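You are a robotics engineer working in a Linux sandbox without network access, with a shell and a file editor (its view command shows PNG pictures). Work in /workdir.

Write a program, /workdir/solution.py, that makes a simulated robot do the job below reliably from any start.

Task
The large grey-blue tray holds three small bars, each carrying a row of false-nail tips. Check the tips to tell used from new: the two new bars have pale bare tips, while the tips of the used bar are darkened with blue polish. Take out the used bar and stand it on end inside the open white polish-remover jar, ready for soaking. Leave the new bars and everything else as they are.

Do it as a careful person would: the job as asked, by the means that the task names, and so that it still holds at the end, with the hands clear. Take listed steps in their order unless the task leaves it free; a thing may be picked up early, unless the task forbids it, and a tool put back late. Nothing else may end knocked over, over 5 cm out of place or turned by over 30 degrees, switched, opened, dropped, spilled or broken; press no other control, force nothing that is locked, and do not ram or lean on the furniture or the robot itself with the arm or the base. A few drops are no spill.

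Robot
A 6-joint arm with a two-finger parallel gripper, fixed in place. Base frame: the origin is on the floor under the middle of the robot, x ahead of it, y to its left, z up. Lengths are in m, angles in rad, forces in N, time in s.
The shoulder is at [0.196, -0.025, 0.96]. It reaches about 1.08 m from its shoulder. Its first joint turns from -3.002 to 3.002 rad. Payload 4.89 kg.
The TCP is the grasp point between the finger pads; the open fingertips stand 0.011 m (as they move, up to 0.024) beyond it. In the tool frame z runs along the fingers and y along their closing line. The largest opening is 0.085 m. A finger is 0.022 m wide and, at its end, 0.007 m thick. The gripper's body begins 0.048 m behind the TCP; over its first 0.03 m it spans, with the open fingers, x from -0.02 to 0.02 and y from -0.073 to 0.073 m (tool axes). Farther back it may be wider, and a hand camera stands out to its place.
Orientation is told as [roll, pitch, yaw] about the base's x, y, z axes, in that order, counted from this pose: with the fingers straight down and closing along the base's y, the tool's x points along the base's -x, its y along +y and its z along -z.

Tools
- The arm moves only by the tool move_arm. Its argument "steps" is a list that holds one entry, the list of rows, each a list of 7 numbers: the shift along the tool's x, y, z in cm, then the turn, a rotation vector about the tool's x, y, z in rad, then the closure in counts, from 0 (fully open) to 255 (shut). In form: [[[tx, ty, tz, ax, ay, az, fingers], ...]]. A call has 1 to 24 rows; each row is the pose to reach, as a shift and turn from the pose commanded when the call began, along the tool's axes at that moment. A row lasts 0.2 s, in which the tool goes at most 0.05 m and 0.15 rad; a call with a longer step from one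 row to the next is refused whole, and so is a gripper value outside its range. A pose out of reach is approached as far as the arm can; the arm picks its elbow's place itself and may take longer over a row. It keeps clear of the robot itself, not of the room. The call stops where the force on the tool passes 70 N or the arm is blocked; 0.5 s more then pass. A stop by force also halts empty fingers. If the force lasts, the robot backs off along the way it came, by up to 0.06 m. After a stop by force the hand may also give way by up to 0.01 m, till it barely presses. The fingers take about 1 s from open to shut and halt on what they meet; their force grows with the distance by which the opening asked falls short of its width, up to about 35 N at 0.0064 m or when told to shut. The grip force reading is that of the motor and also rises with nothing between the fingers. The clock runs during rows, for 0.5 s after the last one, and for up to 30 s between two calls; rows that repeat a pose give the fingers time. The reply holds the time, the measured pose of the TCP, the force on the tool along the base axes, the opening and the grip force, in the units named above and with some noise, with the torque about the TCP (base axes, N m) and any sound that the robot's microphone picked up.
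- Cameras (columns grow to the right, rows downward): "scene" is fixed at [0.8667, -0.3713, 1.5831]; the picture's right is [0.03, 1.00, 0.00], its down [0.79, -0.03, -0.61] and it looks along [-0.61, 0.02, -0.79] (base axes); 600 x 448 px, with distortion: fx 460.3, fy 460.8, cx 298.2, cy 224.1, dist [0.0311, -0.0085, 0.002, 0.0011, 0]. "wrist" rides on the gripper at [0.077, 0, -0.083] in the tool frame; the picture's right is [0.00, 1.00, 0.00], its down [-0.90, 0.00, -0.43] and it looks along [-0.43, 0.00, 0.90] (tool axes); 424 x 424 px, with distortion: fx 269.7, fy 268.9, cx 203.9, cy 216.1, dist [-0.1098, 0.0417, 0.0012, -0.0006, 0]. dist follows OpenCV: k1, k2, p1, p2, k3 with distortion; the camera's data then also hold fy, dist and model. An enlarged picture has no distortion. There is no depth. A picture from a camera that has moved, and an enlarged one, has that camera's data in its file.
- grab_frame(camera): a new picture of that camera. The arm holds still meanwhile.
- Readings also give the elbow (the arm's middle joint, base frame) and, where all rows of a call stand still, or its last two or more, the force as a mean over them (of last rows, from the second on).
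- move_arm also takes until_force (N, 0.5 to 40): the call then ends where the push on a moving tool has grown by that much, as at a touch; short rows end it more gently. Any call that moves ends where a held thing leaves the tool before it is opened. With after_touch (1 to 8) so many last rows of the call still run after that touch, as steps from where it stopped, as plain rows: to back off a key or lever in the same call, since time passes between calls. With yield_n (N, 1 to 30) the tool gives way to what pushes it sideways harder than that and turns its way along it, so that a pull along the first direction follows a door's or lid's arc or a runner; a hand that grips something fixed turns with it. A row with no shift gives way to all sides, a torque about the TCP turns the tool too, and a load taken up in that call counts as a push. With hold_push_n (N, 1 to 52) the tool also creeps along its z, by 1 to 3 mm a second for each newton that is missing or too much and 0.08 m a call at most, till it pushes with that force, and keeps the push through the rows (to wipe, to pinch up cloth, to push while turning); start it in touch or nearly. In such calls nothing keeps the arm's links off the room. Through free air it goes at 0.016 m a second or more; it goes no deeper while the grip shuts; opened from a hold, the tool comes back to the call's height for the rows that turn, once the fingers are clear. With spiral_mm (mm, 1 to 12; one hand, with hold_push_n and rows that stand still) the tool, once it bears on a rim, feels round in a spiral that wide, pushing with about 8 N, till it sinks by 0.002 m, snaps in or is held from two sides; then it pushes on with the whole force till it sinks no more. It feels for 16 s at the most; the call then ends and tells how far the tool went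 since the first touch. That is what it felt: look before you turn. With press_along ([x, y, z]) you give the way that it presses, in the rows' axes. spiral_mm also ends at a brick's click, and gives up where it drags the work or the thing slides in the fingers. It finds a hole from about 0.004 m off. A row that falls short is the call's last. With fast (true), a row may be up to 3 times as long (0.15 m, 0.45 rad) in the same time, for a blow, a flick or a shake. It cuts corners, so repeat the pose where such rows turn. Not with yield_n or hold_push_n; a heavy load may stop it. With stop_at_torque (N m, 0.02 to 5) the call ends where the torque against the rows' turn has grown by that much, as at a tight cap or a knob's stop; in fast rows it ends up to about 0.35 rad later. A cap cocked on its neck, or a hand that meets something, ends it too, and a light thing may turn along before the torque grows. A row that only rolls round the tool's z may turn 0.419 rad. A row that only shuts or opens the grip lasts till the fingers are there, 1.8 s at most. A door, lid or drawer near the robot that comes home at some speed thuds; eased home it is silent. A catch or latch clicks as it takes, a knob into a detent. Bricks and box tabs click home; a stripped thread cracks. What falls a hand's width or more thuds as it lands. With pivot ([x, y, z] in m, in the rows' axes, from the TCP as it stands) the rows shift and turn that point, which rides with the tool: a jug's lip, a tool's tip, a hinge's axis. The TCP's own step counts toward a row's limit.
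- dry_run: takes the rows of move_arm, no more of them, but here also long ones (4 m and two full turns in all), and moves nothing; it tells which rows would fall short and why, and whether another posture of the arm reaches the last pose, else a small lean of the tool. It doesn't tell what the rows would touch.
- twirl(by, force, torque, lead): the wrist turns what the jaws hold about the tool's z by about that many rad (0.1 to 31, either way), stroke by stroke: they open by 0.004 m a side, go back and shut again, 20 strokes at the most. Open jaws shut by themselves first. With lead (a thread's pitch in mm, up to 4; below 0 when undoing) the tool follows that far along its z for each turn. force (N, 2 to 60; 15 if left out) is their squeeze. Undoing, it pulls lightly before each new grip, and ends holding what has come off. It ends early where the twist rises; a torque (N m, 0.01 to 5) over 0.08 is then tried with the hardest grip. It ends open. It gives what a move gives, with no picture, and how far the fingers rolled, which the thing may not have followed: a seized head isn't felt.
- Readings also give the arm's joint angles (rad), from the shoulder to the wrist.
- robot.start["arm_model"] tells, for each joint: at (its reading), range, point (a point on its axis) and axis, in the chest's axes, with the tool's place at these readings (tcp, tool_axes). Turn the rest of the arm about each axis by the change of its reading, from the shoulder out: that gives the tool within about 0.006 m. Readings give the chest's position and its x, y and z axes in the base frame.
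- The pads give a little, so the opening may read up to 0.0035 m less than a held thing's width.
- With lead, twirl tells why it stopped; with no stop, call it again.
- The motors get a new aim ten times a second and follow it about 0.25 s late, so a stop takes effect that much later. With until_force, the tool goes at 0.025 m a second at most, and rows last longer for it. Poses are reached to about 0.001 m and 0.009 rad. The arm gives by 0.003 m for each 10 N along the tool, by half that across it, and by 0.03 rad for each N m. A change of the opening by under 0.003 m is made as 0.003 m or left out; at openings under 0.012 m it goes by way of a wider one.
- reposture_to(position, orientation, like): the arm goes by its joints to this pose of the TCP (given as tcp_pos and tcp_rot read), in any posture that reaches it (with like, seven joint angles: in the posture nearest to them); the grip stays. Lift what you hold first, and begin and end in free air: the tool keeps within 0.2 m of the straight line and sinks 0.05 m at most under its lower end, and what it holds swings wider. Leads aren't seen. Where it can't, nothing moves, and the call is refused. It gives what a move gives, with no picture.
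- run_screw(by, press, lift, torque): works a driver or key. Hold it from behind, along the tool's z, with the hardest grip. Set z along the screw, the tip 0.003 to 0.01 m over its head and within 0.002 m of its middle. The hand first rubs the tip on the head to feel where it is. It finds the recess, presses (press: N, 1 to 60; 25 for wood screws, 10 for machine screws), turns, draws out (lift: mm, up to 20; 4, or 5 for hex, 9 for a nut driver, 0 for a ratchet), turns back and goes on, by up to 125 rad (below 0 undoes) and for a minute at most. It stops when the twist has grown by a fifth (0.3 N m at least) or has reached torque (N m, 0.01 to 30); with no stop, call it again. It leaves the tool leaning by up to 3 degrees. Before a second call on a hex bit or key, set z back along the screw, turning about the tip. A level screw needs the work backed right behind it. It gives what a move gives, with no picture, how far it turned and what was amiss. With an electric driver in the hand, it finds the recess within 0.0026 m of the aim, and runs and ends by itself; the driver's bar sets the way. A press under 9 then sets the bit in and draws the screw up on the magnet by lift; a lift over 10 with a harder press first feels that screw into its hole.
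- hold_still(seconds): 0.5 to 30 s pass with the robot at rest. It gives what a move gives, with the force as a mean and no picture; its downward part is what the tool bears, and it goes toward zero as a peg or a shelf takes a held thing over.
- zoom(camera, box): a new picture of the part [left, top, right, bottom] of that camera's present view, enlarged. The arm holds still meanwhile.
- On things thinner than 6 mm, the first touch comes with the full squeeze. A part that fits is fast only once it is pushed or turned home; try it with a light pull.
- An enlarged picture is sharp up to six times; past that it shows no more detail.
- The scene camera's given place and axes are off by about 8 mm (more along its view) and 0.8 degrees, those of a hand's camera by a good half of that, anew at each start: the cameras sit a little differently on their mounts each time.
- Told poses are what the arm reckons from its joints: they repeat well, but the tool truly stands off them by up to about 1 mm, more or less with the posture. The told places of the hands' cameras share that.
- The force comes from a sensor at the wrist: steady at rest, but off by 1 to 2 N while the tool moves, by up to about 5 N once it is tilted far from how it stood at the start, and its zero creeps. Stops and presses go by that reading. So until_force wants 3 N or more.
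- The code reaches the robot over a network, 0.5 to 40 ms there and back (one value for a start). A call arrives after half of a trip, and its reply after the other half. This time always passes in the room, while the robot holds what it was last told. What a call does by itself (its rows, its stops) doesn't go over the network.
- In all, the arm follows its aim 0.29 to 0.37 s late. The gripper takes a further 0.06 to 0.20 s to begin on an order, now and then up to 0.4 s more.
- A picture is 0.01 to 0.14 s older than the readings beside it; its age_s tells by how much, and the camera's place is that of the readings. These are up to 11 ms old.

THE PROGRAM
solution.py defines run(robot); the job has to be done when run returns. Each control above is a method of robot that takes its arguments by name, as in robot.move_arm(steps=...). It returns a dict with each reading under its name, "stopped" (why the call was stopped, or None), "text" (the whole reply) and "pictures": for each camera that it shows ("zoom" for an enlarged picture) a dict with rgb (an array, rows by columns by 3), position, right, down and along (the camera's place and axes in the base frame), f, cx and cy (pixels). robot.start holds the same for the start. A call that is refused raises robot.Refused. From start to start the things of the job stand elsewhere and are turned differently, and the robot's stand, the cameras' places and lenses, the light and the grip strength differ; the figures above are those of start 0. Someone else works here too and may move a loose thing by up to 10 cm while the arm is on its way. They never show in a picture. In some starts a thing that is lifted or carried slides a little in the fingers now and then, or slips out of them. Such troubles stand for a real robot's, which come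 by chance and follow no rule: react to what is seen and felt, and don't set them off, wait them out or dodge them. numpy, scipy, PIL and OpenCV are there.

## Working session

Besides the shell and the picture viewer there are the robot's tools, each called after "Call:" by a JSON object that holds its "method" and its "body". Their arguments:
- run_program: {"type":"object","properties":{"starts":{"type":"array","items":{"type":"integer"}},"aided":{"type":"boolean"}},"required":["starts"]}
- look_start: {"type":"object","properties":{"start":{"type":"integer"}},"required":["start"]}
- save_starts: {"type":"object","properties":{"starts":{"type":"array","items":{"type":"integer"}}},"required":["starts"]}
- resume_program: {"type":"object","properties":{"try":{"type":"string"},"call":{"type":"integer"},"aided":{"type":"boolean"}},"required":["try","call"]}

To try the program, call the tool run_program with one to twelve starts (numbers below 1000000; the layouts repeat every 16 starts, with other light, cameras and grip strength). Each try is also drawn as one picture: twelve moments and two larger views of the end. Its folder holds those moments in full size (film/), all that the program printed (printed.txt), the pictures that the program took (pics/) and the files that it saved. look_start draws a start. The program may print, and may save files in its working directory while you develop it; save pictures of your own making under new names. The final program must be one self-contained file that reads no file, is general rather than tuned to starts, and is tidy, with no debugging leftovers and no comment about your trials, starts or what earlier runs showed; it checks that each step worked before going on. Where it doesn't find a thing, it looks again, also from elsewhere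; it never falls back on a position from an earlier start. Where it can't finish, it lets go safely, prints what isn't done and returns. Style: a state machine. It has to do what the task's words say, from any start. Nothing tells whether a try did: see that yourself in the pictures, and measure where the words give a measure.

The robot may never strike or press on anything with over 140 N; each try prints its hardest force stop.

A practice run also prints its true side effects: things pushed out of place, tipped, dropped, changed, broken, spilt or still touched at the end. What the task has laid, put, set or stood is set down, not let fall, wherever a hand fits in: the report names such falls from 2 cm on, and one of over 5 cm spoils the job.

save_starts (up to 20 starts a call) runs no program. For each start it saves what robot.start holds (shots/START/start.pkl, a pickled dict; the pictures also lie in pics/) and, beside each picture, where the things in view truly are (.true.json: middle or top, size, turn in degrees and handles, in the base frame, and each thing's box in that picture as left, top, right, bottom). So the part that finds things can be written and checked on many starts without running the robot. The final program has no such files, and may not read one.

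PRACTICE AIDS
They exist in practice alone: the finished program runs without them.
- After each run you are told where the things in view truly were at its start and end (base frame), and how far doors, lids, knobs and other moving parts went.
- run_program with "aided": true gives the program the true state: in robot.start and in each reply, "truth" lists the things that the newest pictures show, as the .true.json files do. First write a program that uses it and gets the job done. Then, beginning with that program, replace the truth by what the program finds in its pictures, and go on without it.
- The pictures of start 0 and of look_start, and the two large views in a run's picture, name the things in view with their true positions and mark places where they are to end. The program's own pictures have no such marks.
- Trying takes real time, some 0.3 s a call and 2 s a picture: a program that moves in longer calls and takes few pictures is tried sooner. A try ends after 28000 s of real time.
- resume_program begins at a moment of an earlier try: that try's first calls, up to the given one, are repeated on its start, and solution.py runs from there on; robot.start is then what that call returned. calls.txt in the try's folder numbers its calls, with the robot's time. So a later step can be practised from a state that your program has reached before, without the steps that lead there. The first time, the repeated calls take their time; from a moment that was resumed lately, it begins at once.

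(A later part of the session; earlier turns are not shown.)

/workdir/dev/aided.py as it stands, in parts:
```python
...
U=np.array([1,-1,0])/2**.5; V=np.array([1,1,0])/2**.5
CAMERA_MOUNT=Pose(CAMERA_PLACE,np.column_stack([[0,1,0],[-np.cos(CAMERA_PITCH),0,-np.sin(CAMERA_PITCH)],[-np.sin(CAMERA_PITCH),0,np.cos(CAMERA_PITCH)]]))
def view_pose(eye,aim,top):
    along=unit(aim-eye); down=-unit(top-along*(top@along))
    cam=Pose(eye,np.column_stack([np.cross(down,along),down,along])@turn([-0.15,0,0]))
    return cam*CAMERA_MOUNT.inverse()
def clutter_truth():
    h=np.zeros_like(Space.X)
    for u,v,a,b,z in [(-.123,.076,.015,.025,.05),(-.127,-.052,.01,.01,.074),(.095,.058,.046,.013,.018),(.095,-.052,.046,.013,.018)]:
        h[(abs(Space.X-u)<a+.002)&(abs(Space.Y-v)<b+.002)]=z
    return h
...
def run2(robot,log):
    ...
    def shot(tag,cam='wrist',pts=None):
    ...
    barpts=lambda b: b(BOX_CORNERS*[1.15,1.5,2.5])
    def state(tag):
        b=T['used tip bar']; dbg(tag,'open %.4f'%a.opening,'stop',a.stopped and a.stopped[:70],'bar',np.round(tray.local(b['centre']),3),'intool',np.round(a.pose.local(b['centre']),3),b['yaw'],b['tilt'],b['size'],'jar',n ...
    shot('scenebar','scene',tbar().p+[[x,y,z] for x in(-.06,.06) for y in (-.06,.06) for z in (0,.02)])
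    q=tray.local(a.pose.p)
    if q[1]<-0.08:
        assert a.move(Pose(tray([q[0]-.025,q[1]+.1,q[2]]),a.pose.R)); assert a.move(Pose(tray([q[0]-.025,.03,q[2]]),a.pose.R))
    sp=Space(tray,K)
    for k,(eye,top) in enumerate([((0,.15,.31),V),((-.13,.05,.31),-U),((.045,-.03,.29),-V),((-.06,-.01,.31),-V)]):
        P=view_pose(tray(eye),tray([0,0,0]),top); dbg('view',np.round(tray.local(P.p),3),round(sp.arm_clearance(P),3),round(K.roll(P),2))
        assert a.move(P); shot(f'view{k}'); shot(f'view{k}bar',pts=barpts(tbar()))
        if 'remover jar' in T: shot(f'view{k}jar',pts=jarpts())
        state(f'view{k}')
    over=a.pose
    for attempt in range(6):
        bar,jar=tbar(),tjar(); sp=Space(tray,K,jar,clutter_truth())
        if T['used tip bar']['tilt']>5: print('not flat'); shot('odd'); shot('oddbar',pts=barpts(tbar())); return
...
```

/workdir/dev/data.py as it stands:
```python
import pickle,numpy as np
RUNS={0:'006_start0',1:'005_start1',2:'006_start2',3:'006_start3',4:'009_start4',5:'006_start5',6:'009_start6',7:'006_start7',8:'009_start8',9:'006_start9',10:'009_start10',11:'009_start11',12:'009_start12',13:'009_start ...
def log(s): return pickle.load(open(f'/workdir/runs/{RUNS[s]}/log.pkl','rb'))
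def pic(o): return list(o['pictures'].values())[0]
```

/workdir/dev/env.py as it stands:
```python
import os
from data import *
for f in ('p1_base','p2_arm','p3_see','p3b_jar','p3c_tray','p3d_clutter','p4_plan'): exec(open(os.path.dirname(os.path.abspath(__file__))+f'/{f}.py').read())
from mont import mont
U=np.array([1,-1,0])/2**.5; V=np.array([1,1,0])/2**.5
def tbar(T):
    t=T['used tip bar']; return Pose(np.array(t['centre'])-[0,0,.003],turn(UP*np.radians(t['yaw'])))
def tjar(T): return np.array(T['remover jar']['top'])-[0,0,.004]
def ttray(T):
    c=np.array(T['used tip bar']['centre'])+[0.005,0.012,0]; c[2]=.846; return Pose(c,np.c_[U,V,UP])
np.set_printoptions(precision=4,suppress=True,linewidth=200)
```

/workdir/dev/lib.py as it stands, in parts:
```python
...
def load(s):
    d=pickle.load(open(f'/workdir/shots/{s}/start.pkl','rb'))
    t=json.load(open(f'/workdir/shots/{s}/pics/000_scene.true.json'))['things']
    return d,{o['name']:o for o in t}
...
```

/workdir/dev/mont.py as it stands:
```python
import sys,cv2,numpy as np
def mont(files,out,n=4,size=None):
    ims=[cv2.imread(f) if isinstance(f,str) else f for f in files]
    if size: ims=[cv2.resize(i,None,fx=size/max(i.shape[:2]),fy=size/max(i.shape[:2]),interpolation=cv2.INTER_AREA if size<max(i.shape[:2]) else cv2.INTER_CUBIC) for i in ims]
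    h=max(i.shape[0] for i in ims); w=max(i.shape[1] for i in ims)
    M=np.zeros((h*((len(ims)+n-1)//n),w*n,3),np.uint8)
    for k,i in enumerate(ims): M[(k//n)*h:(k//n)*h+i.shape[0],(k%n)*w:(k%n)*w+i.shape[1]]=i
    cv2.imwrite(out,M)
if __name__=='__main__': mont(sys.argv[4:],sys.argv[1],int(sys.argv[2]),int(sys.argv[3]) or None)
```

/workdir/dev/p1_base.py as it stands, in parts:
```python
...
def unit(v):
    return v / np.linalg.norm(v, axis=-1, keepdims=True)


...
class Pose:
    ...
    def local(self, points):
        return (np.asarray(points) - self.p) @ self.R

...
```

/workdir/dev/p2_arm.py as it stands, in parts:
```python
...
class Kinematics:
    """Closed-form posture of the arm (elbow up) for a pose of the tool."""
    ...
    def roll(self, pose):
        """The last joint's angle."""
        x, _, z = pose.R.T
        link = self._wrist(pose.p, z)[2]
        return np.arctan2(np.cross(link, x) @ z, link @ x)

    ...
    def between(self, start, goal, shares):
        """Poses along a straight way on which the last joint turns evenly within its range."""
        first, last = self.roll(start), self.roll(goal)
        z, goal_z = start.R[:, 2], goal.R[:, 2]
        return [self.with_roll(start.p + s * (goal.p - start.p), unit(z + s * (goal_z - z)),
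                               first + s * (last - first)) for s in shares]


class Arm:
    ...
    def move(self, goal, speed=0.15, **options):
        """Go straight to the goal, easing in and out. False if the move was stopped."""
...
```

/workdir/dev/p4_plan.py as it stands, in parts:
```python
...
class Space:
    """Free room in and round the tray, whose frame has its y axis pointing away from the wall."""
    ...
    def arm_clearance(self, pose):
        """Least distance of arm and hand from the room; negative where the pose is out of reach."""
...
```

View /tmp/a.png

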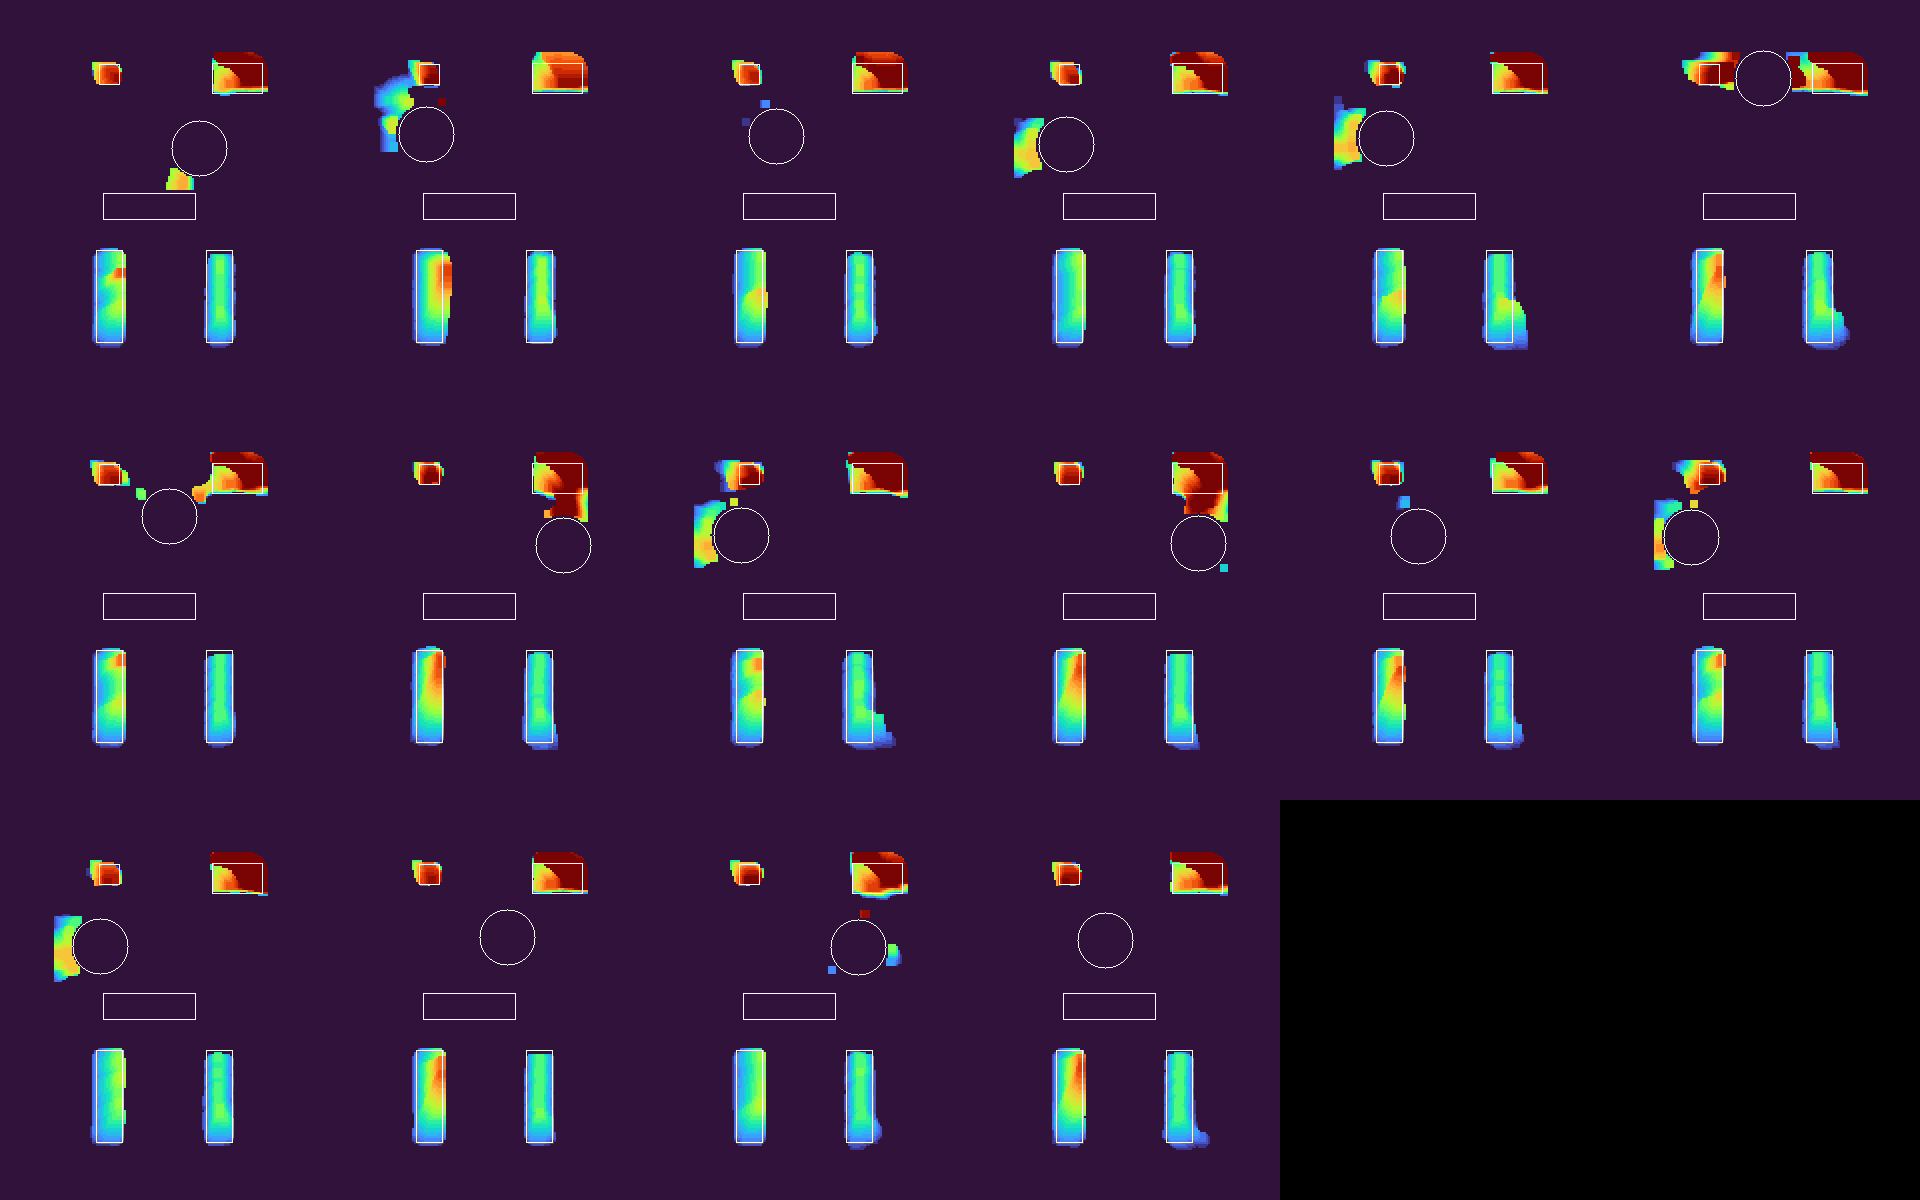

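```bash
cd /workdir/dev; python3 - <<'E'
s=open('aided.py').read()
a=s.index("    for k,(eye,top) in enumerate"); 
s=s[:a]+'''    for k,(eye,top) in enumerate([((0,.15,.31),V),((-.03,.29,.21),V),((-.2,.21,.23),unit(V-U)),((-.22,.04,.27),-U),((-.12,-.04,.30),-V),((.045,-.03,.29),-V)]):
        P=view_pose(tray(eye),tray([0,0,.01]),top); print('view',np.round(tray.local(P.p),3),round(sp.arm_clearance(P),3),round(K.roll(P),2),round(min(sp.arm_clearance(q) for q in K.between(a.pose,P,np.linspace(0,1,12))),3))
        if sp.arm_clearance(P)<.012: continue
        assert a.move(P); shot(f'view{k}'); shot(f'view{k}bar',pts=barpts(tbar()))
'''
open('aided2.py','w').write(s)
E
cat p1_base.py p2_arm.py p4_plan.py aided2.py > ../solution.py
cat > t10.py <<'E'
from env import *
src=open('aided2.py').read(); exec(src[src.index('CAMERA_MOUNT='):src.index('def clutter_truth')])
for s in range(16):
    L=log(s); K=Kinematics(L[0][1]); tray=ttray(L[0][3]); sp=Space(tray,K); prev=None; out=[]
    for k,(eye,top) in enumerate([((0,.15,.31),V),((-.03,.29,.21),V),((-.2,.21,.23),unit(V-U)),((-.22,.04,.27),-U),((-.12,-.04,.30),-V),((.045,-.03,.29),-V)]):
        P=view_pose(tray(eye),tray([0,0,.01]),top)
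        out.append('%.3f/%.3f r%.1f'%(sp.arm_clearance(P),min(sp.arm_clearance(q) for q in K.between(prev or P,P,np.linspace(0,1,12))),K.roll(P))); prev=P
        if s==0: print(tray.local(P.p),P.R[:,2]@tray.R)
    print(s,np.round(tray.local(K.base),2),' '.join(out))
E
python3 t10.py
```

```text
[0.     0.0602 0.2411] [-0.     -0.1678 -0.9858]
[-0.0274  0.1782  0.1926] [ 0.1166 -0.6185 -0.7771]
[-0.122   0.131   0.2079] [ 0.3961 -0.4329 -0.8097]
[-0.1167  0.033   0.2242] [ 0.3908 -0.14   -0.9098]
[-0.0838  0.022   0.2125] [ 0.377  -0.1674 -0.911 ]
[0.0298 0.03   0.1952] [-0.1558 -0.1885 -0.9696]
0 [-0.7  -0.08  0.11] 0.090/0.090 r1.6 0.175/0.090 r2.1 0.110/0.110 r1.0 0.076/0.076 r-0.0 0.077/0.076 r-1.6 0.083/0.077 r-1.5
1 [-0.6  -0.03  0.11] 0.125/0.125 r1.6 0.186/0.125 r2.0 0.124/0.124 r1.0 0.100/0.100 r-0.1 0.096/0.096 r-1.7 0.104/0.096 r-1.6
2 [-0.6  -0.08  0.11] 0.086/0.086 r1.6 0.158/0.086 r2.1 0.085/0.085 r1.1 0.074/0.069 r-0.0 0.076/0.074 r-1.6 0.082/0.076 r-1.5
3 [-0.6  -0.03  0.11] 0.125/0.125 r1.6 0.186/0.125 r2.0 0.125/0.125 r1.0 0.100/0.100 r-0.1 0.096/0.096 r-1.7 0.104/0.096 r-1.6
4 [-0.7  -0.03  0.11] 0.125/0.125 r1.6 0.203/0.125 r2.0 0.147/0.147 r0.9 0.098/0.098 r-0.1 0.094/0.094 r-1.6 0.103/0.094 r-1.6
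5 [-0.7  -0.03  0.11] 0.125/0.125 r1.6 0.203/0.125 r2.0 0.147/0.147 r0.9 0.098/0.098 r-0.1 0.094/0.094 r-1.6 0.103/0.094 r-1.6
6 [-0.7  -0.08  0.11] 0.090/0.090 r1.6 0.175/0.090 r2.1 0.110/0.110 r1.0 0.076/0.076 r-0.0 0.077/0.076 r-1.6 0.083/0.077 r-1.5
7 [-0.7   0.02  0.11] 0.132/0.132 r1.5 0.214/0.132 r1.9 0.186/0.186 r0.8 0.109/0.109 r-0.2 0.104/0.104 r-1.7 0.110/0.104 r-1.7
8 [-0.6  -0.03  0.11] 0.125/0.125 r1.6 0.186/0.125 r2.0 0.125/0.125 r1.0 0.100/0.100 r-0.1 0.096/0.096 r-1.7 0.104/0.096 r-1.6
9 [-0.65 -0.03  0.11] 0.125/0.125 r1.6 0.195/0.125 r2.0 0.138/0.138 r1.0 0.099/0.099 r-0.1 0.095/0.095 r-1.7 0.103/0.095 r-1.6
10 [-0.65 -0.08  0.11] 0.088/0.088 r1.6 0.167/0.088 r2.1 0.099/0.099 r1.1 0.075/0.075 r-0.0 0.076/0.075 r-1.6 0.083/0.076 r-1.5
11 [-0.7  -0.03  0.11] 0.125/0.125 r1.6 0.203/0.125 r2.0 0.147/0.147 r0.9 0.098/0.098 r-0.1 0.094/0.094 r-1.6 0.103/0.094 r-1.6
12 [-0.6  -0.03  0.11] 0.125/0.125 r1.6 0.186/0.125 r2.0 0.124/0.124 r1.0 0.100/0.100 r-0.1 0.096/0.096 r-1.7 0.104/0.096 r-1.6
13 [-0.7  -0.03  0.11] 0.125/0.125 r1.6 0.202/0.125 r2.0 0.147/0.147 r0.9 0.098/0.098 r-0.1 0.094/0.094 r-1.6 0.103/0.094 r-1.6
14 [-0.6  -0.03  0.11] 0.125/0.125 r1.6 0.186/0.125 r2.0 0.125/0.125 r1.0 0.100/0.100 r-0.2 0.096/0.096 r-1.7 0.103/0.096 r-1.6
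15 [-0.7  -0.03  0.11] 0.125/0.125 r1.6 0.203/0.125 r2.0 0.147/0.147 r0.9 0.098/0.098 r-0.1 0.094/0.094 r-1.6 0.103/0.094 r-1.6
```

```bash
cd /workdir/dev; sed -i 's/((-.12,-.04,.30),-V),((.045,-.03,.29),-V)/((-.12,-.08,.29),-V),((.045,-.07,.28),-V)/' aided2.py t10.py; python3 t10.py | head -9; cat p1_base.py p2_arm.py p4_plan.py aided2.py > ../solution.py
```

```text
[0.     0.0602 0.2411] [-0.     -0.1678 -0.9858]
[-0.0274  0.1782  0.1926] [ 0.1166 -0.6185 -0.7771]
[-0.122   0.131   0.2079] [ 0.3961 -0.4329 -0.8097]
[-0.1167  0.033   0.2242] [ 0.3908 -0.14   -0.9098]
[-0.0862 -0.0062  0.2111] [ 0.3936 -0.0382 -0.9185]
[0.0308 0.0032 0.1948] [-0.1642 -0.0446 -0.9854]
0 [-0.7  -0.08  0.11] 0.090/0.090 r1.6 0.175/0.090 r2.1 0.110/0.110 r1.0 0.076/0.076 r-0.0 0.036/0.036 r-1.7 0.043/0.036 r-1.6
1 [-0.6  -0.03  0.11] 0.125/0.125 r1.6 0.186/0.125 r2.0 0.124/0.124 r1.0 0.100/0.100 r-0.1 0.053/0.053 r-1.8 0.052/0.052 r-1.7
2 [-0.6  -0.08  0.11] 0.086/0.086 r1.6 0.158/0.086 r2.1 0.085/0.085 r1.1 0.074/0.069 r-0.0 0.039/0.039 r-1.7 0.044/0.039 r-1.6
```

Call:
{"method": "run_program", "body": {"starts": [16,17,21,22,23,24,27,30], "aided": true}}

```text
start 16: the program ran to its end; ended at 26 s after 22 calls; force stops 0; side effects: none; picture: runs/010_start16/film.png
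truly, at the start (base frame, m): used tip bar middle [0.608, -0.452, 0.855], turned 45.0 degrees; remover jar top [0.603, -0.376, 0.85], turned 135.0 degrees; lipstick cap middle [0.487, -0.387, 0.898], turned -45.0 degrees; lipstick middle [0.487, -0.387, 0.879], turned -45.0 degrees; powder case middle [0.58, -0.3, 0.871], turned -45.0 degrees; nail remover jar middle [0.603, -0.376, 0.886], turned 135.0 degrees; plastic tray middle [0.613, -0.44, 0.862], turned -45.0 degrees
truly, at the end (base frame, m): used tip bar middle [0.608, -0.452, 0.855], turned 45.0 degrees; remover jar top [0.603, -0.376, 0.85], turned 135.0 degrees; nail remover jar middle [0.603, -0.376, 0.886], turned 135.0 degrees; plastic tray middle [0.613, -0.44, 0.862], turned -45.0 degrees; bare tip bar middle [0.721, -0.466, 0.855], turned -45.0 degrees; bare tip bar middle [0.644, -0.544, 0.855], turned -45.0 degrees; lipstick cap middle [0.487, -0.387, 0.898], turned -45.0 degrees; lipstick middle [0.487, -0.387, 0.879], turned -45.0 degrees; powder case middle [0.58, -0.3, 0.871], turned -45.0 degrees; lid middle [0.665, -0.707, 0.852], turned -45.0 degrees; plastic mug middle [0.898, -0.462, 0.848], turned 125.0 degrees; face mask box middle [0.909, -0.371, 0.824], turned -51.0 degrees
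view [0.    0.06  0.241] 0.09 1.64 0.06
view [-0.027  0.178  0.193] 0.175 2.06 0.09
view [-0.122  0.131  0.208] 0.111 1.04 0.111
view [-0.117  0.033  0.224] 0.076 -0.04 0.076
view [-0.086 -0.006  0.211] 0.036 -1.66 0.036
view [0.031 0.003 0.195] 0.043 -1.62 0.036

start 17: the program ran to its end; ended at 22 s after 20 calls; force stops 0; side effects: none; picture: runs/010_start17/film.png
truly, at the start (base frame, m): used tip bar middle [0.502, -0.417, 0.855], turned 45.0 degrees; remover jar top [0.421, -0.397, 0.85], turned -55.0 degrees; lipstick cap middle [0.381, -0.352, 0.898], turned -45.0 degrees; lipstick middle [0.381, -0.352, 0.879], turned -45.0 degrees; nail remover jar middle [0.421, -0.397, 0.886], turned -55.0 degrees; powder case middle [0.474, -0.264, 0.871], turned -45.0 degrees; plastic tray middle [0.507, -0.405, 0.862], turned -45.0 degrees; bare tip bar middle [0.538, -0.509, 0.855], turned -45.0 degrees; bare tip bar middle [0.615, -0.431, 0.855], turned -45.0 degrees; comic book middle [0.393, -0.431, 0.662], turned 135.0 degrees
truly, at the end (base frame, m): used tip bar middle [0.502, -0.417, 0.855], turned 45.0 degrees; remover jar top [0.421, -0.397, 0.85], turned -55.0 degrees; plastic tray middle [0.507, -0.405, 0.862], turned -45.0 degrees; nail remover jar middle [0.421, -0.397, 0.886], turned -55.0 degrees; bare tip bar middle [0.538, -0.509, 0.855], turned -45.0 degrees; bare tip bar middle [0.615, -0.431, 0.855], turned -45.0 degrees; lipstick cap middle [0.381, -0.352, 0.898], turned -45.0 degrees; lipstick middle [0.381, -0.352, 0.879], turned -45.0 degrees; powder case middle [0.474, -0.264, 0.871], turned -45.0 degrees; lid middle [0.559, -0.672, 0.852], turned -45.0 degrees; plastic mug middle [0.792, -0.426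, 0.848], turned 125.0 degrees; face mask box middle [0.803, -0.336, 0.824], turned -51.0 degrees; comic book middle [0.45, -0.49, 0.662], turned 135.0 degrees; comic book middle [0.438, -0.473, 0.662], turned 135.0 degrees; comic book middle [0.419, -0.464, 0.662], turned 135.0 degrees; comic book middle [0.409, -0.445, 0.662], turned 135.0 degrees
view [0.    0.06  0.241] 0.125 1.56 0.026
view [-0.027  0.178  0.193] 0.186 2.05 0.125
view [-0.122  0.131  0.208] 0.125 1.0 0.125
view [-0.117  0.033  0.224] 0.1 -0.15 0.1
view [-0.086 -0.006  0.211] 0.053 -1.8 0.053
view [0.031 0.003 0.195] 0.052 -1.7 0.052

start 21: the program ran to its end; ended at 28 s after 22 calls; force stops 0; side effects: none; picture: runs/010_start21/film.png
truly, at the start (base frame, m): used tip bar middle [0.573, -0.488, 0.855], turned 45.0 degrees; remover jar top [0.493, -0.387, 0.85], turned -128.0 degrees; lipstick cap middle [0.451, -0.423, 0.898], turned -45.0 degrees; lipstick middle [0.451, -0.423, 0.879], turned -45.0 degrees; nail remover jar middle [0.493, -0.387, 0.886], turned -128.0 degrees
truly, at the end (base frame, m): used tip bar middle [0.573, -0.488, 0.855], turned 45.0 degrees; remover jar top [0.493, -0.387, 0.85], turned -128.0 degrees; plastic tray middle [0.578, -0.476, 0.862], turned -45.0 degrees; bare tip bar middle [0.686, -0.502, 0.855], turned -45.0 degrees; bare tip bar middle [0.608, -0.58, 0.855], turned -45.0 degrees; lipstick cap middle [0.451, -0.423, 0.898], turned -45.0 degrees; nail remover jar middle [0.493, -0.387, 0.886], turned -128.0 degrees; lipstick middle [0.451, -0.423, 0.879], turned -45.0 degrees; powder case middle [0.545, -0.335, 0.871], turned -45.0 degrees; lid middle [0.63, -0.742, 0.852], turned -45.0 degrees; plastic mug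 middle [0.863, -0.497, 0.848], turned 125.0 degrees; face mask box middle [0.873, -0.406, 0.824], turned -51.0 degrees
view [-0.     0.06   0.241] 0.125 1.57 0.086
view [-0.027  0.178  0.193] 0.203 1.98 0.125
view [-0.122  0.131  0.208] 0.147 0.94 0.147
view [-0.117  0.033  0.224] 0.098 -0.13 0.098
view [-0.086 -0.006  0.211] 0.047 -1.75 0.047
view [0.031 0.003 0.195] 0.05 -1.69 0.048

start 22: the program ran to its end; ended at 28 s after 22 calls; force stops 0; side effects: none; picture: runs/010_start22/film.png
truly, at the start (base frame, m): used tip bar middle [0.608, -0.453, 0.855], turned 45.0 degrees; remover jar top [0.559, -0.374, 0.85], turned 135.0 degrees; lipstick cap middle [0.486, -0.387, 0.898], turned -45.0 degrees; lipstick middle [0.486, -0.387, 0.879], turned -45.0 degrees; nail remover jar middle [0.559, -0.374, 0.886], turned 135.0 degrees; powder case middle [0.58, -0.3, 0.871], turned -45.0 degrees
truly, at the end (base frame, m): used tip bar middle [0.608, -0.453, 0.855], turned 45.0 degrees; remover jar top [0.559, -0.374, 0.85], turned 135.0 degrees; plastic tray middle [0.613, -0.441, 0.862], turned -45.0 degrees; nail remover jar middle [0.559, -0.374, 0.886], turned 135.0 degrees; bare tip bar middle [0.721, -0.467, 0.855], turned -45.0 degrees; bare tip bar middle [0.643, -0.544, 0.855], turned -45.0 degrees; lipstick cap middle [0.486, -0.387, 0.898], turned -45.0 degrees; lipstick middle [0.486, -0.387, 0.879], turned -45.0 degrees; powder case middle [0.58, -0.3, 0.871], turned -45.0 degrees; lid middle [0.665, -0.707, 0.852], turned -45.0 degrees; plastic mug middle [0.898, -0.462, 0.848], turned 125.0 degrees; face mask box middle [0.909, -0.371, 0.824], turned -51.0 degrees; comic book middle [0.544, -0.509, 0.662], turned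 135.0 degrees; comic book middle [0.514, -0.48, 0.662], turned 135.0 degrees; comic book middle [0.499, -0.467, 0.662], turned 135.0 degrees; comic book middle [0.472, -0.436, 0.662], turned 135.0 degrees
view [0.    0.06  0.241] 0.091 1.64 0.062
view [-0.027  0.178  0.193] 0.176 2.06 0.091
view [-0.122  0.131  0.208] 0.111 1.04 0.111
view [-0.117  0.033  0.224] 0.077 -0.04 0.077
view [-0.086 -0.006  0.211] 0.037 -1.66 0.037
view [0.031 0.003 0.195] 0.043 -1.62 0.037

start 23: the program crashed; ended at 2 s after 2 calls; force stops 0; side effects: none; picture: runs/010_start23/film.png
truly, at the start (base frame, m): used tip bar middle [0.538, -0.523, 0.855], turned 45.0 degrees; remover jar top [0.56, -0.414, 0.85], turned -56.0 degrees; lipstick cap middle [0.416, -0.458, 0.898], turned -45.0 degrees
truly, at the end (base frame, m): used tip bar middle [0.538, -0.523, 0.855], turned 45.0 degrees; remover jar top [0.56, -0.414, 0.85], turned -56.0 degrees; lipstick cap middle [0.416, -0.458, 0.898], turned -45.0 degrees; lipstick middle [0.416, -0.458, 0.879], turned -45.0 degrees
Traceback (most recent call last):
  File "solution.py", line 437, in run
    try: run2(robot,log)
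         ~~~~^^^^^^^^^^^
  File "solution.py", line 465, in run2
    assert a.move(Pose(tray([q[0]-.025,q[1]+.1,q[2]]),a.pose.R)); assert a.move(Pose(tray([q[0]-.025,.03,q[2]]),a.pose.R))
           ~~~~~~^^^^^^^^^^^^^^^^^^^^^^^^^^^^^^^^^^^^^^^^^^^^^^^
AssertionError

start 24: the program ran to its end; ended at 23 s after 20 calls; force stops 0; side effects: none; picture: runs/010_start24/film.png
truly, at the start (base frame, m): used tip bar middle [0.502, -0.417, 0.855], turned 45.0 degrees; remover jar top [0.419, -0.4, 0.85], turned 69.0 degrees; powder case middle [0.474, -0.264, 0.871], turned -45.0 degrees
truly, at the end (base frame, m): used tip bar middle [0.502, -0.417, 0.855], turned 45.0 degrees; remover jar top [0.419, -0.4, 0.85], turned 69.0 degrees; plastic tray middle [0.507, -0.405, 0.862], turned -45.0 degrees; nail remover jar middle [0.419, -0.4, 0.886], turned 69.0 degrees; bare tip bar middle [0.537, -0.509, 0.855], turned -45.0 degrees; bare tip bar middle [0.615, -0.431, 0.855], turned -45.0 degrees; lipstick cap middle [0.38, -0.352, 0.898], turned -45.0 degrees; lipstick middle [0.38, -0.352, 0.879], turned -45.0 degrees; powder case middle [0.474, -0.264, 0.871], turned -45.0 degrees; plastic mug middle [0.792, -0.427, 0.848], turned 125.0 degrees; face mask box middle [0.803, -0.336, 0.824], turned -51.0 degrees; comic book middle [0.45, -0.49, 0.662], turned 135.0 degrees; comic book middle [0.438, -0.473, 0.662], turned 135.0 degrees; comic book middle [0.408, -0.445, 0.662], turned 135.0 degrees; comic book middle [0.393, -0.431, 0.662], turned 135.0 degrees; comic book middle [0.366, -0.4, 0.662], turned 135.0 degrees
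view [0.    0.06  0.241] 0.124 1.56 0.124
view [-0.027  0.178  0.193] 0.185 2.05 0.125
view [-0.122  0.131  0.208] 0.124 1.0 0.124
view [-0.117  0.033  0.224] 0.099 -0.15 0.099
view [-0.086 -0.006  0.211] 0.053 -1.8 0.053
view [0.031 0.003 0.195] 0.052 -1.71 0.052

start 27: the program ran to its end; ended at 27 s after 22 calls; force stops 0; side effects: none; picture: runs/010_start27/film.png
truly, at the start (base frame, m): used tip bar middle [0.573, -0.488, 0.855], turned 45.0 degrees; lipstick cap middle [0.451, -0.423, 0.898], turned -45.0 degrees
truly, at the end (base frame, m): used tip bar middle [0.573, -0.488, 0.855], turned 45.0 degrees; plastic tray middle [0.578, -0.476, 0.862], turned -45.0 degrees; nail remover jar middle [0.485, -0.48, 0.886], turned -175.0 degrees; bare tip bar middle [0.608, -0.58, 0.855], turned -45.0 degrees; bare tip bar middle [0.686, -0.502, 0.855], turned -45.0 degrees; lipstick cap middle [0.451, -0.423, 0.898], turned -45.0 degrees; lipstick middle [0.451, -0.423, 0.879], turned -45.0 degrees; powder case middle [0.545, -0.335, 0.871], turned -45.0 degrees; plastic mug middle [0.863, -0.497, 0.848], turned 125.0 degrees; face mask box middle [0.873, -0.406, 0.824], turned -51.0 degrees
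view [-0.     0.06   0.241] 0.125 1.57 0.087
view [-0.027  0.178  0.193] 0.203 1.98 0.125
view [-0.122  0.131  0.208] 0.147 0.94 0.147
view [-0.117  0.033  0.224] 0.098 -0.13 0.098
view [-0.086 -0.006  0.211] 0.047 -1.75 0.047
view [0.031 0.003 0.195] 0.05 -1.69 0.047

start 30: the program ran to its end; ended at 23 s after 20 calls; force stops 0; side effects: none; picture: runs/010_start30/film.png
truly, at the start (base frame, m): used tip bar middle [0.502, -0.417, 0.855], turned 45.0 degrees; remover jar top [0.511, -0.326, 0.85], turned -36.0 degrees; powder case middle [0.474, -0.264, 0.871], turned -45.0 degrees; lipstick cap middle [0.381, -0.352, 0.898], turned -45.0 degrees; lipstick middle [0.381, -0.352, 0.879], turned -45.0 degrees; nail remover jar middle [0.511, -0.326, 0.886], turned -36.0 degrees; plastic tray middle [0.507, -0.405, 0.862], turned -45.0 degrees; bare tip bar middle [0.615, -0.431, 0.855], turned -45.0 degrees; bare tip bar middle [0.538, -0.509, 0.855], turned -45.0 degrees
truly, at the end (base frame, m): used tip bar middle [0.502, -0.417, 0.855], turned 45.0 degrees; remover jar top [0.511, -0.326, 0.85], turned -36.0 degrees; nail remover jar middle [0.511, -0.326, 0.886], turned -36.0 degrees; plastic tray middle [0.507, -0.405, 0.862], turned -45.0 degrees; bare tip bar middle [0.538, -0.509, 0.855], turned -45.0 degrees; bare tip bar middle [0.615, -0.431, 0.855], turned -45.0 degrees; lipstick cap middle [0.381, -0.352, 0.898], turned -45.0 degrees; lipstick middle [0.381, -0.352, 0.879], turned -45.0 degrees; powder case middle [0.474, -0.264, 0.871], turned -45.0 degrees; lid middle [0.559, -0.672, 0.852], turned -45.0 degrees; plastic mug middle [0.792, -0.426, 0.848], turned 125.0 degrees; face mask box middle [0.803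, -0.336, 0.824], turned -51.0 degrees; comic book middle [0.45, -0.49, 0.662], turned 135.0 degrees; comic book middle [0.438, -0.473, 0.662], turned 135.0 degrees; comic book middle [0.409, -0.445, 0.662], turned 135.0 degrees; comic book middle [0.393, -0.431, 0.662], turned 135.0 degrees
view [0.    0.06  0.241] 0.125 1.57 0.103
view [-0.027  0.178  0.193] 0.186 2.05 0.126
view [-0.122  0.131  0.208] 0.125 1.0 0.125
view [-0.117  0.033  0.224] 0.1 -0.15 0.1
view [-0.086 -0.006  0.211] 0.054 -1.8 0.054
view [0.031 0.003 0.195] 0.053 -1.7 0.053
```

```bash
cd /workdir; cat runs/010_start23/calls.txt | cut -c1-600; cd dev; cat > t11.py <<'E'
from env import *
import glob
for r in sorted(glob.glob('../runs/010*')):
    L=pickle.load(open(r+'/log.pkl','rb')); s=int(r.split('start')[-1])
    for st,T in ((L[0][1],L[0][3]),(log(s%16)[0][1],log(s%16)[0][3])):
        tray=ttray(T); print(s,tray.local(st['tcp_pos']),st['tcp_rot'],st['joint angles'],tray.local(Kinematics(st).base),st['pictures']['scene']['position'])
for s in range(16):
    st,T=log(s)[0][1],log(s)[0][3]; tray=ttray(T); print(s,tray.local(st['tcp_pos']),st['tcp_rot'],st['joint angles'],tray.local(Kinematics(st).base),tray.local(st['elbow']))
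E
python3 t11.py
```

```text
1 0.0 s zoom
2 1.9 s move_arm
16 [-0.2588 -0.1247  0.3122] [0.0, 0.0, 0.0] [-1.192, -0.157, 0.0, 1.676, 1.518, 1.571, -1.192] [-0.7023 -0.0799  0.1141] [0.5807 0.1033 1.4845]
16 [-0.3951 -0.291   0.2782] [0.0, 0.0, 0.002] [-1.756, -0.346, 0.0, 1.901, 1.555, 1.571, -1.756] [-0.7021 -0.08    0.114 ] [ 0.8667 -0.3713  1.5831]
17 [-0.1631 -0.0372  0.2474] [0.0, 0.0, 0.002] [-1.112, -0.168, 0.0, 1.85, 1.682, 1.571, -1.114] [-0.6025 -0.0297  0.1141] [0.6624 0.1798 1.3771]
17 [-0.1254  0.1379  0.3077] [0.0, 0.0, 0.0] [-0.716, -0.009, 0.0, 1.553, 1.543, 1.571, -0.716] [-0.6025 -0.0298  0.1141] [ 0.8085 -0.6238  1.4358]
21 [-0.4028 -0.2542  0.2247] [0.002, -0.001, 0.002] [-1.794, -0.332, 0.0, 2.028, 1.695, 1.571, -1.794] [-0.7029 -0.0298  0.114 ] [0.4639 0.3031 1.8218]
21 [-0.2634  0.2054  0.2655] [0.0, 0.0, 0.0] [-0.567, -0.024, 0.0, 1.676, 1.651, 1.571, -0.565] [-0.7028 -0.0296  0.1141] [ 1.0016 -0.4259  1.495 ]
22 [-0.3658 -0.2033  0.2436] [0.0, 0.0, 0.0] [-1.52, -0.382, 0.0, 2.011, 1.63, 1.573, -1.52] [-0.7029 -0.0791  0.114 ] [ 0.8387 -0.0069  1.4646]
22 [-0.3869 -0.2727  0.3223] [-0.002, 0.0, 0.0] [-1.705, -0.347, 0.0, 1.789, 1.443, 1.571, -1.705] [-0.7022 -0.08    0.114 ] [ 0.8459 -0.3133  1.594 ]
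23 [-0.32   -0.3727  0.303 ] [0.0, 0.0, -0.002] [-1.831, 0.094, 0.0, 1.457, 1.55, 1.571, -1.829] [-0.7028  0.0199  0.1141] [0.4798 0.0363 1.5363]
23 [-0.1951  0.0202  0.2559] [0.002, 0.0, 0.002] [-1.052, 0.0, 0.0, 1.674, 1.672, 1.571, -1.054] [-0.703   0.0198  0.1141] [0.6211 0.066  1.4626]
24 [-0.1987  0.382   0.2227] [0.002, -0.002, -0.004] [-0.227, 0.176, 0.0, 1.569, 1.747, 1.567, -0.223] [-0.6024 -0.0298  0.114 ] [ 1.0344 -0.1999  1.5359]
24 [-0.1651 -0.0445  0.2856] [-0.002, 0.001, 0.002] [-1.129, -0.178, 0.0, 1.761, 1.585, 1.574, -1.131] [-0.6025 -0.0297  0.114 ] [ 0.9469 -0.1392  1.3378]
27 [-0.4161 -0.278   0.2937] [0.0, 0.0, 0.002] [-1.859, -0.328, 0.0, 1.848, 1.522, 1.571, -1.861] [-0.7028 -0.0298  0.114 ] [ 0.5351 -0.0119  1.6122]
27 [-0.2172 -0.0417  0.2895] [0.0, 0.002, 0.0] [-1.089, -0.058, 0.0, 1.646, 1.587, 1.571, -1.089] [-0.7028 -0.0296  0.1139] [0.9411 0.3171 1.5657]
30 [-0.2261  0.0687  0.2232] [-0.002, 0.002, 0.0] [-0.88, -0.291, 0.0, 2.005, 1.712, 1.574, -0.88] [-0.6025 -0.0296  0.1139] [ 0.8309 -0.0446  1.4617]
30 [-0.23    0.427   0.2211] [0.002, 0.0, 0.0] [-0.129, 0.208, 0.0, 1.534, 1.74, 1.569, -0.129] [-0.6024 -0.0296  0.1141] [ 1.14   -0.4199  1.3988]
0 [-0.3951 -0.291   0.2782] [0.0, 0.0, 0.002] [-1.756, -0.346, 0.0, 1.901, 1.555, 1.571, -1.756] [-0.7021 -0.08    0.114 ] [-0.7778  0.0423  0.514 ]
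1 [-0.1254  0.1379  0.3077] [0.0, 0.0, 0.0] [-0.716, -0.009, 0.0, 1.553, 1.543, 1.571, -0.716] [-0.6025 -0.0298  0.1141] [-0.6066 -0.0228  0.5388]
2 [-0.2351  0.3846  0.2217] [0.0, 0.0, 0.0] [-0.113, 0.213, 0.0, 1.527, 1.738, 1.571, -0.112] [-0.6025 -0.0791  0.114 ] [-0.5366 -0.0178  0.5289]
3 [-0.1092  0.1206  0.2709] [-0.002, 0.0, 0.0] [-0.752, 0.016, 0.0, 1.621, 1.637, 1.573, -0.752] [-0.6025 -0.0296  0.1139] [-0.5961 -0.0219  0.5391]
4 [-0.3586  0.334   0.2373] [0.0, -0.002, 0.0] [-0.244, -0.012, 0.0, 1.737, 1.724, 1.571, -0.244] [-0.7028 -0.0298  0.114 ] [-0.7109 -0.0261  0.539 ]
5 [-0.2634  0.2054  0.2655] [0.0, 0.0, 0.0] [-0.567, -0.024, 0.0, 1.676, 1.651, 1.571, -0.565] [-0.7028 -0.0296  0.1141] [-0.7149 -0.0247  0.539 ]
6 [-0.3869 -0.2727  0.3223] [-0.002, 0.0, 0.0] [-1.705, -0.347, 0.0, 1.789, 1.443, 1.571, -1.705] [-0.7022 -0.08    0.114 ] [-0.7842  0.0389  0.5139]
7 [-0.1951  0.0202  0.2559] [0.002, 0.0, 0.002] [-1.052, 0.0, 0.0, 1.674, 1.672, 1.571, -1.054] [-0.703   0.0198  0.1141] [-0.7007  0.0262  0.5391]
8 [-0.1651 -0.0445  0.2856] [-0.002, 0.001, 0.002] [-1.129, -0.178, 0.0, 1.761, 1.585, 1.574, -1.131] [-0.6025 -0.0297  0.114 ] [-0.671   0.0023  0.5321]
9 [-0.2811  0.4289  0.2218] [0.0, 0.0, 0.0] [-0.126, 0.208, 0.0, 1.532, 1.74, 1.571, -0.126] [-0.6527 -0.029   0.114 ] [-0.5877  0.0303  0.5301]
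10 [-0.1087  0.1412  0.2646] [0.0, 0.0, 0.002] [-0.63, 0.19, 0.0, 1.443, 1.634, 1.571, -0.63] [-0.6525 -0.0799  0.1141] [-0.5742 -0.0609  0.531 ]
11 [-0.2172 -0.0417  0.2895] [0.0, 0.002, 0.0] [-1.089, -0.058, 0.0, 1.646, 1.587, 1.571, -1.089] [-0.7028 -0.0296  0.1139] [-0.7239 -0.0155  0.5382]
12 [-0.1978  0.3807  0.2221] [0.0, 0.0, 0.0] [-0.227, 0.176, 0.0, 1.569, 1.747, 1.571, -0.227] [-0.6024 -0.0298  0.1139] [-0.5431  0.0157  0.5319]
13 [-0.3762 -0.337   0.2702] [0.0, 0.0, 0.002] [-1.845, -0.15, 0.0, 1.777, 1.628, 1.571, -1.845] [-0.7028 -0.0299  0.114 ] [-0.7278  0.0291  0.5343]
14 [-0.23    0.427   0.2211] [0.002, 0.0, 0.0] [-0.129, 0.208, 0.0, 1.534, 1.74, 1.569, -0.129] [-0.6024 -0.0296  0.1141] [-0.5375  0.0298  0.5303]
15 [-0.3909 -0.2305  0.324 ] [0.0, 0.0, 0.002] [-1.726, -0.342, 0.0, 1.78, 1.438, 1.571, -1.728] [-0.7028 -0.0298  0.1141] [-0.7816  0.0899  0.5139]
```

View /workdir/runs/010_start23/film.png

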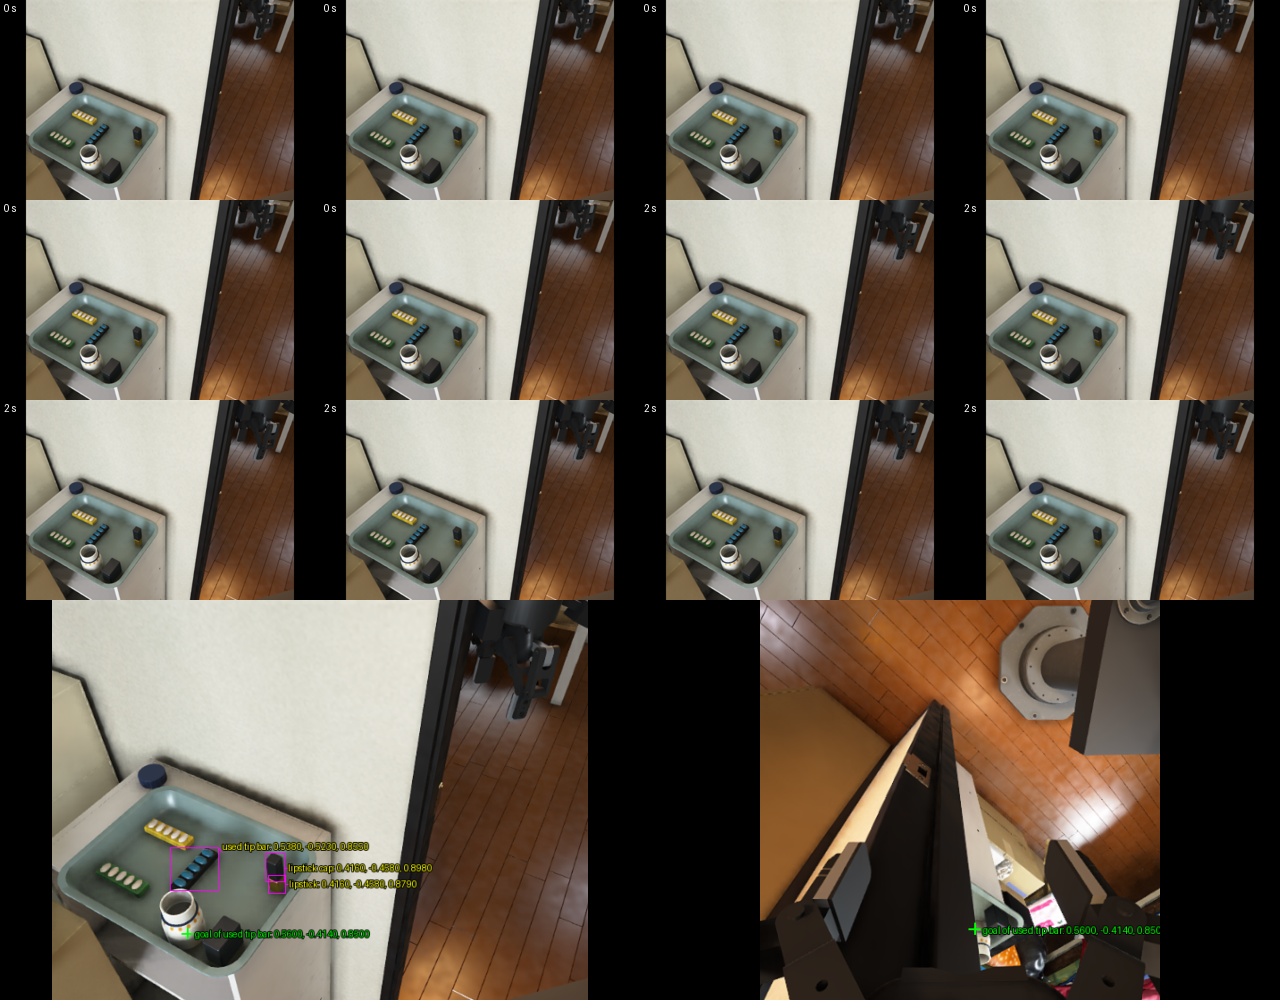

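Call:
{"method": "save_starts", "body": {"starts": [100,101,102,103,104,105,106,107,108,109,110,111,112,113,114,115,116,117,118,119]}}

```text
shots/100: start.pkl, pics/000_scene.true.json, pics/000_wrist.true.json
shots/101: start.pkl, pics/000_scene.true.json, pics/000_wrist.true.json
shots/102: start.pkl, pics/000_scene.true.json, pics/000_wrist.true.json
shots/103: start.pkl, pics/000_scene.true.json, pics/000_wrist.true.json
shots/104: start.pkl, pics/000_scene.true.json, pics/000_wrist.true.json
shots/105: start.pkl, pics/000_scene.true.json, pics/000_wrist.true.json
shots/106: start.pkl, pics/000_scene.true.json, pics/000_wrist.true.json
shots/107: start.pkl, pics/000_scene.true.json, pics/000_wrist.true.json
shots/108: start.pkl, pics/000_scene.true.json, pics/000_wrist.true.json
shots/109: start.pkl, pics/000_scene.true.json, pics/000_wrist.true.json
shots/110: start.pkl, pics/000_scene.true.json, pics/000_wrist.true.json
shots/111: start.pkl, pics/000_scene.true.json, pics/000_wrist.true.json
shots/112: start.pkl, pics/000_scene.true.json, pics/000_wrist.true.json
shots/113: start.pkl, pics/000_scene.true.json, pics/000_wrist.true.json
shots/114: start.pkl, pics/000_scene.true.json, pics/000_wrist.true.json
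shots/115: start.pkl, pics/000_scene.true.json, pics/000_wrist.true.json
shots/116: start.pkl, pics/000_scene.true.json, pics/000_wrist.true.json
shots/117: start.pkl, pics/000_scene.true.json, pics/000_wrist.true.json
shots/118: start.pkl, pics/000_scene.true.json, pics/000_wrist.true.json
shots/119: start.pkl, pics/000_scene.true.json, pics/000_wrist.true.json
```

Call:
{"method": "save_starts", "body": {"starts": [120,121,122,123,124,125,126,127,128,129,130,131,132,133,134,135,136,137,138,139]}}

```text
shots/120: start.pkl, pics/000_scene.true.json, pics/000_wrist.true.json
shots/121: start.pkl, pics/000_scene.true.json, pics/000_wrist.true.json
shots/122: start.pkl, pics/000_scene.true.json, pics/000_wrist.true.json
shots/123: start.pkl, pics/000_scene.true.json, pics/000_wrist.true.json
shots/124: start.pkl, pics/000_scene.true.json, pics/000_wrist.true.json
shots/125: start.pkl, pics/000_scene.true.json, pics/000_wrist.true.json
shots/126: start.pkl, pics/000_scene.true.json, pics/000_wrist.true.json
shots/127: start.pkl, pics/000_scene.true.json, pics/000_wrist.true.json
shots/128: start.pkl, pics/000_scene.true.json, pics/000_wrist.true.json
shots/129: start.pkl, pics/000_scene.true.json, pics/000_wrist.true.json
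shots/130: start.pkl, pics/000_scene.true.json, pics/000_wrist.true.json
shots/131: start.pkl, pics/000_scene.true.json, pics/000_wrist.true.json
shots/132: start.pkl, pics/000_scene.true.json, pics/000_wrist.true.json
shots/133: start.pkl, pics/000_scene.true.json, pics/000_wrist.true.json
shots/134: start.pkl, pics/000_scene.true.json, pics/000_wrist.true.json
shots/135: start.pkl, pics/000_scene.true.json, pics/000_wrist.true.json
shots/136: start.pkl, pics/000_scene.true.json, pics/000_wrist.true.json
shots/137: start.pkl, pics/000_scene.true.json, pics/000_wrist.true.json
shots/138: start.pkl, pics/000_scene.true.json, pics/000_wrist.true.json
shots/139: start.pkl, pics/000_scene.true.json, pics/000_wrist.true.json
```

Call:
{"method": "save_starts", "body": {"starts": [140,141,142,143,144,145,146,147,148,149,150,151,152,153,154,155,156,157,158,159]}}

```text
shots/140: start.pkl, pics/000_scene.true.json, pics/000_wrist.true.json
shots/141: start.pkl, pics/000_scene.true.json, pics/000_wrist.true.json
shots/142: start.pkl, pics/000_scene.true.json, pics/000_wrist.true.json
shots/143: start.pkl, pics/000_scene.true.json, pics/000_wrist.true.json
shots/144: start.pkl, pics/000_scene.true.json, pics/000_wrist.true.json
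shots/145: start.pkl, pics/000_scene.true.json, pics/000_wrist.true.json
shots/146: start.pkl, pics/000_scene.true.json, pics/000_wrist.true.json
shots/147: start.pkl, pics/000_scene.true.json, pics/000_wrist.true.json
shots/148: start.pkl, pics/000_scene.true.json, pics/000_wrist.true.json
shots/149: start.pkl, pics/000_scene.true.json, pics/000_wrist.true.json
shots/150: start.pkl, pics/000_scene.true.json, pics/000_wrist.true.json
shots/151: start.pkl, pics/000_scene.true.json, pics/000_wrist.true.json
shots/152: start.pkl, pics/000_scene.true.json, pics/000_wrist.true.json
shots/153: start.pkl, pics/000_scene.true.json, pics/000_wrist.true.json
shots/154: start.pkl, pics/000_scene.true.json, pics/000_wrist.true.json
shots/155: start.pkl, pics/000_scene.true.json, pics/000_wrist.true.json
shots/156: start.pkl, pics/000_scene.true.json, pics/000_wrist.true.json
shots/157: start.pkl, pics/000_scene.true.json, pics/000_wrist.true.json
shots/158: start.pkl, pics/000_scene.true.json, pics/000_wrist.true.json
shots/159: start.pkl, pics/000_scene.true.json, pics/000_wrist.true.json
```

Call:
{"method": "save_starts", "body": {"starts": [160,161,162,163,164,165,166,167,168,169,170,171,172,173,174,175,176,177,178,179]}}

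```text
shots/160: start.pkl, pics/000_scene.true.json, pics/000_wrist.true.json
shots/161: start.pkl, pics/000_scene.true.json, pics/000_wrist.true.json
shots/162: start.pkl, pics/000_scene.true.json, pics/000_wrist.true.json
shots/163: start.pkl, pics/000_scene.true.json, pics/000_wrist.true.json
shots/164: start.pkl, pics/000_scene.true.json, pics/000_wrist.true.json
shots/165: start.pkl, pics/000_scene.true.json, pics/000_wrist.true.json
shots/166: start.pkl, pics/000_scene.true.json, pics/000_wrist.true.json
shots/167: start.pkl, pics/000_scene.true.json, pics/000_wrist.true.json
shots/168: start.pkl, pics/000_scene.true.json, pics/000_wrist.true.json
shots/169: start.pkl, pics/000_scene.true.json, pics/000_wrist.true.json
shots/170: start.pkl, pics/000_scene.true.json, pics/000_wrist.true.json
shots/171: start.pkl, pics/000_scene.true.json, pics/000_wrist.true.json
shots/172: start.pkl, pics/000_scene.true.json, pics/000_wrist.true.json
shots/173: start.pkl, pics/000_scene.true.json, pics/000_wrist.true.json
shots/174: start.pkl, pics/000_scene.true.json, pics/000_wrist.true.json
shots/175: start.pkl, pics/000_scene.true.json, pics/000_wrist.true.json
shots/176: start.pkl, pics/000_scene.true.json, pics/000_wrist.true.json
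shots/177: start.pkl, pics/000_scene.true.json, pics/000_wrist.true.json
shots/178: start.pkl, pics/000_scene.true.json, pics/000_wrist.true.json
shots/179: start.pkl, pics/000_scene.true.json, pics/000_wrist.true.json
```

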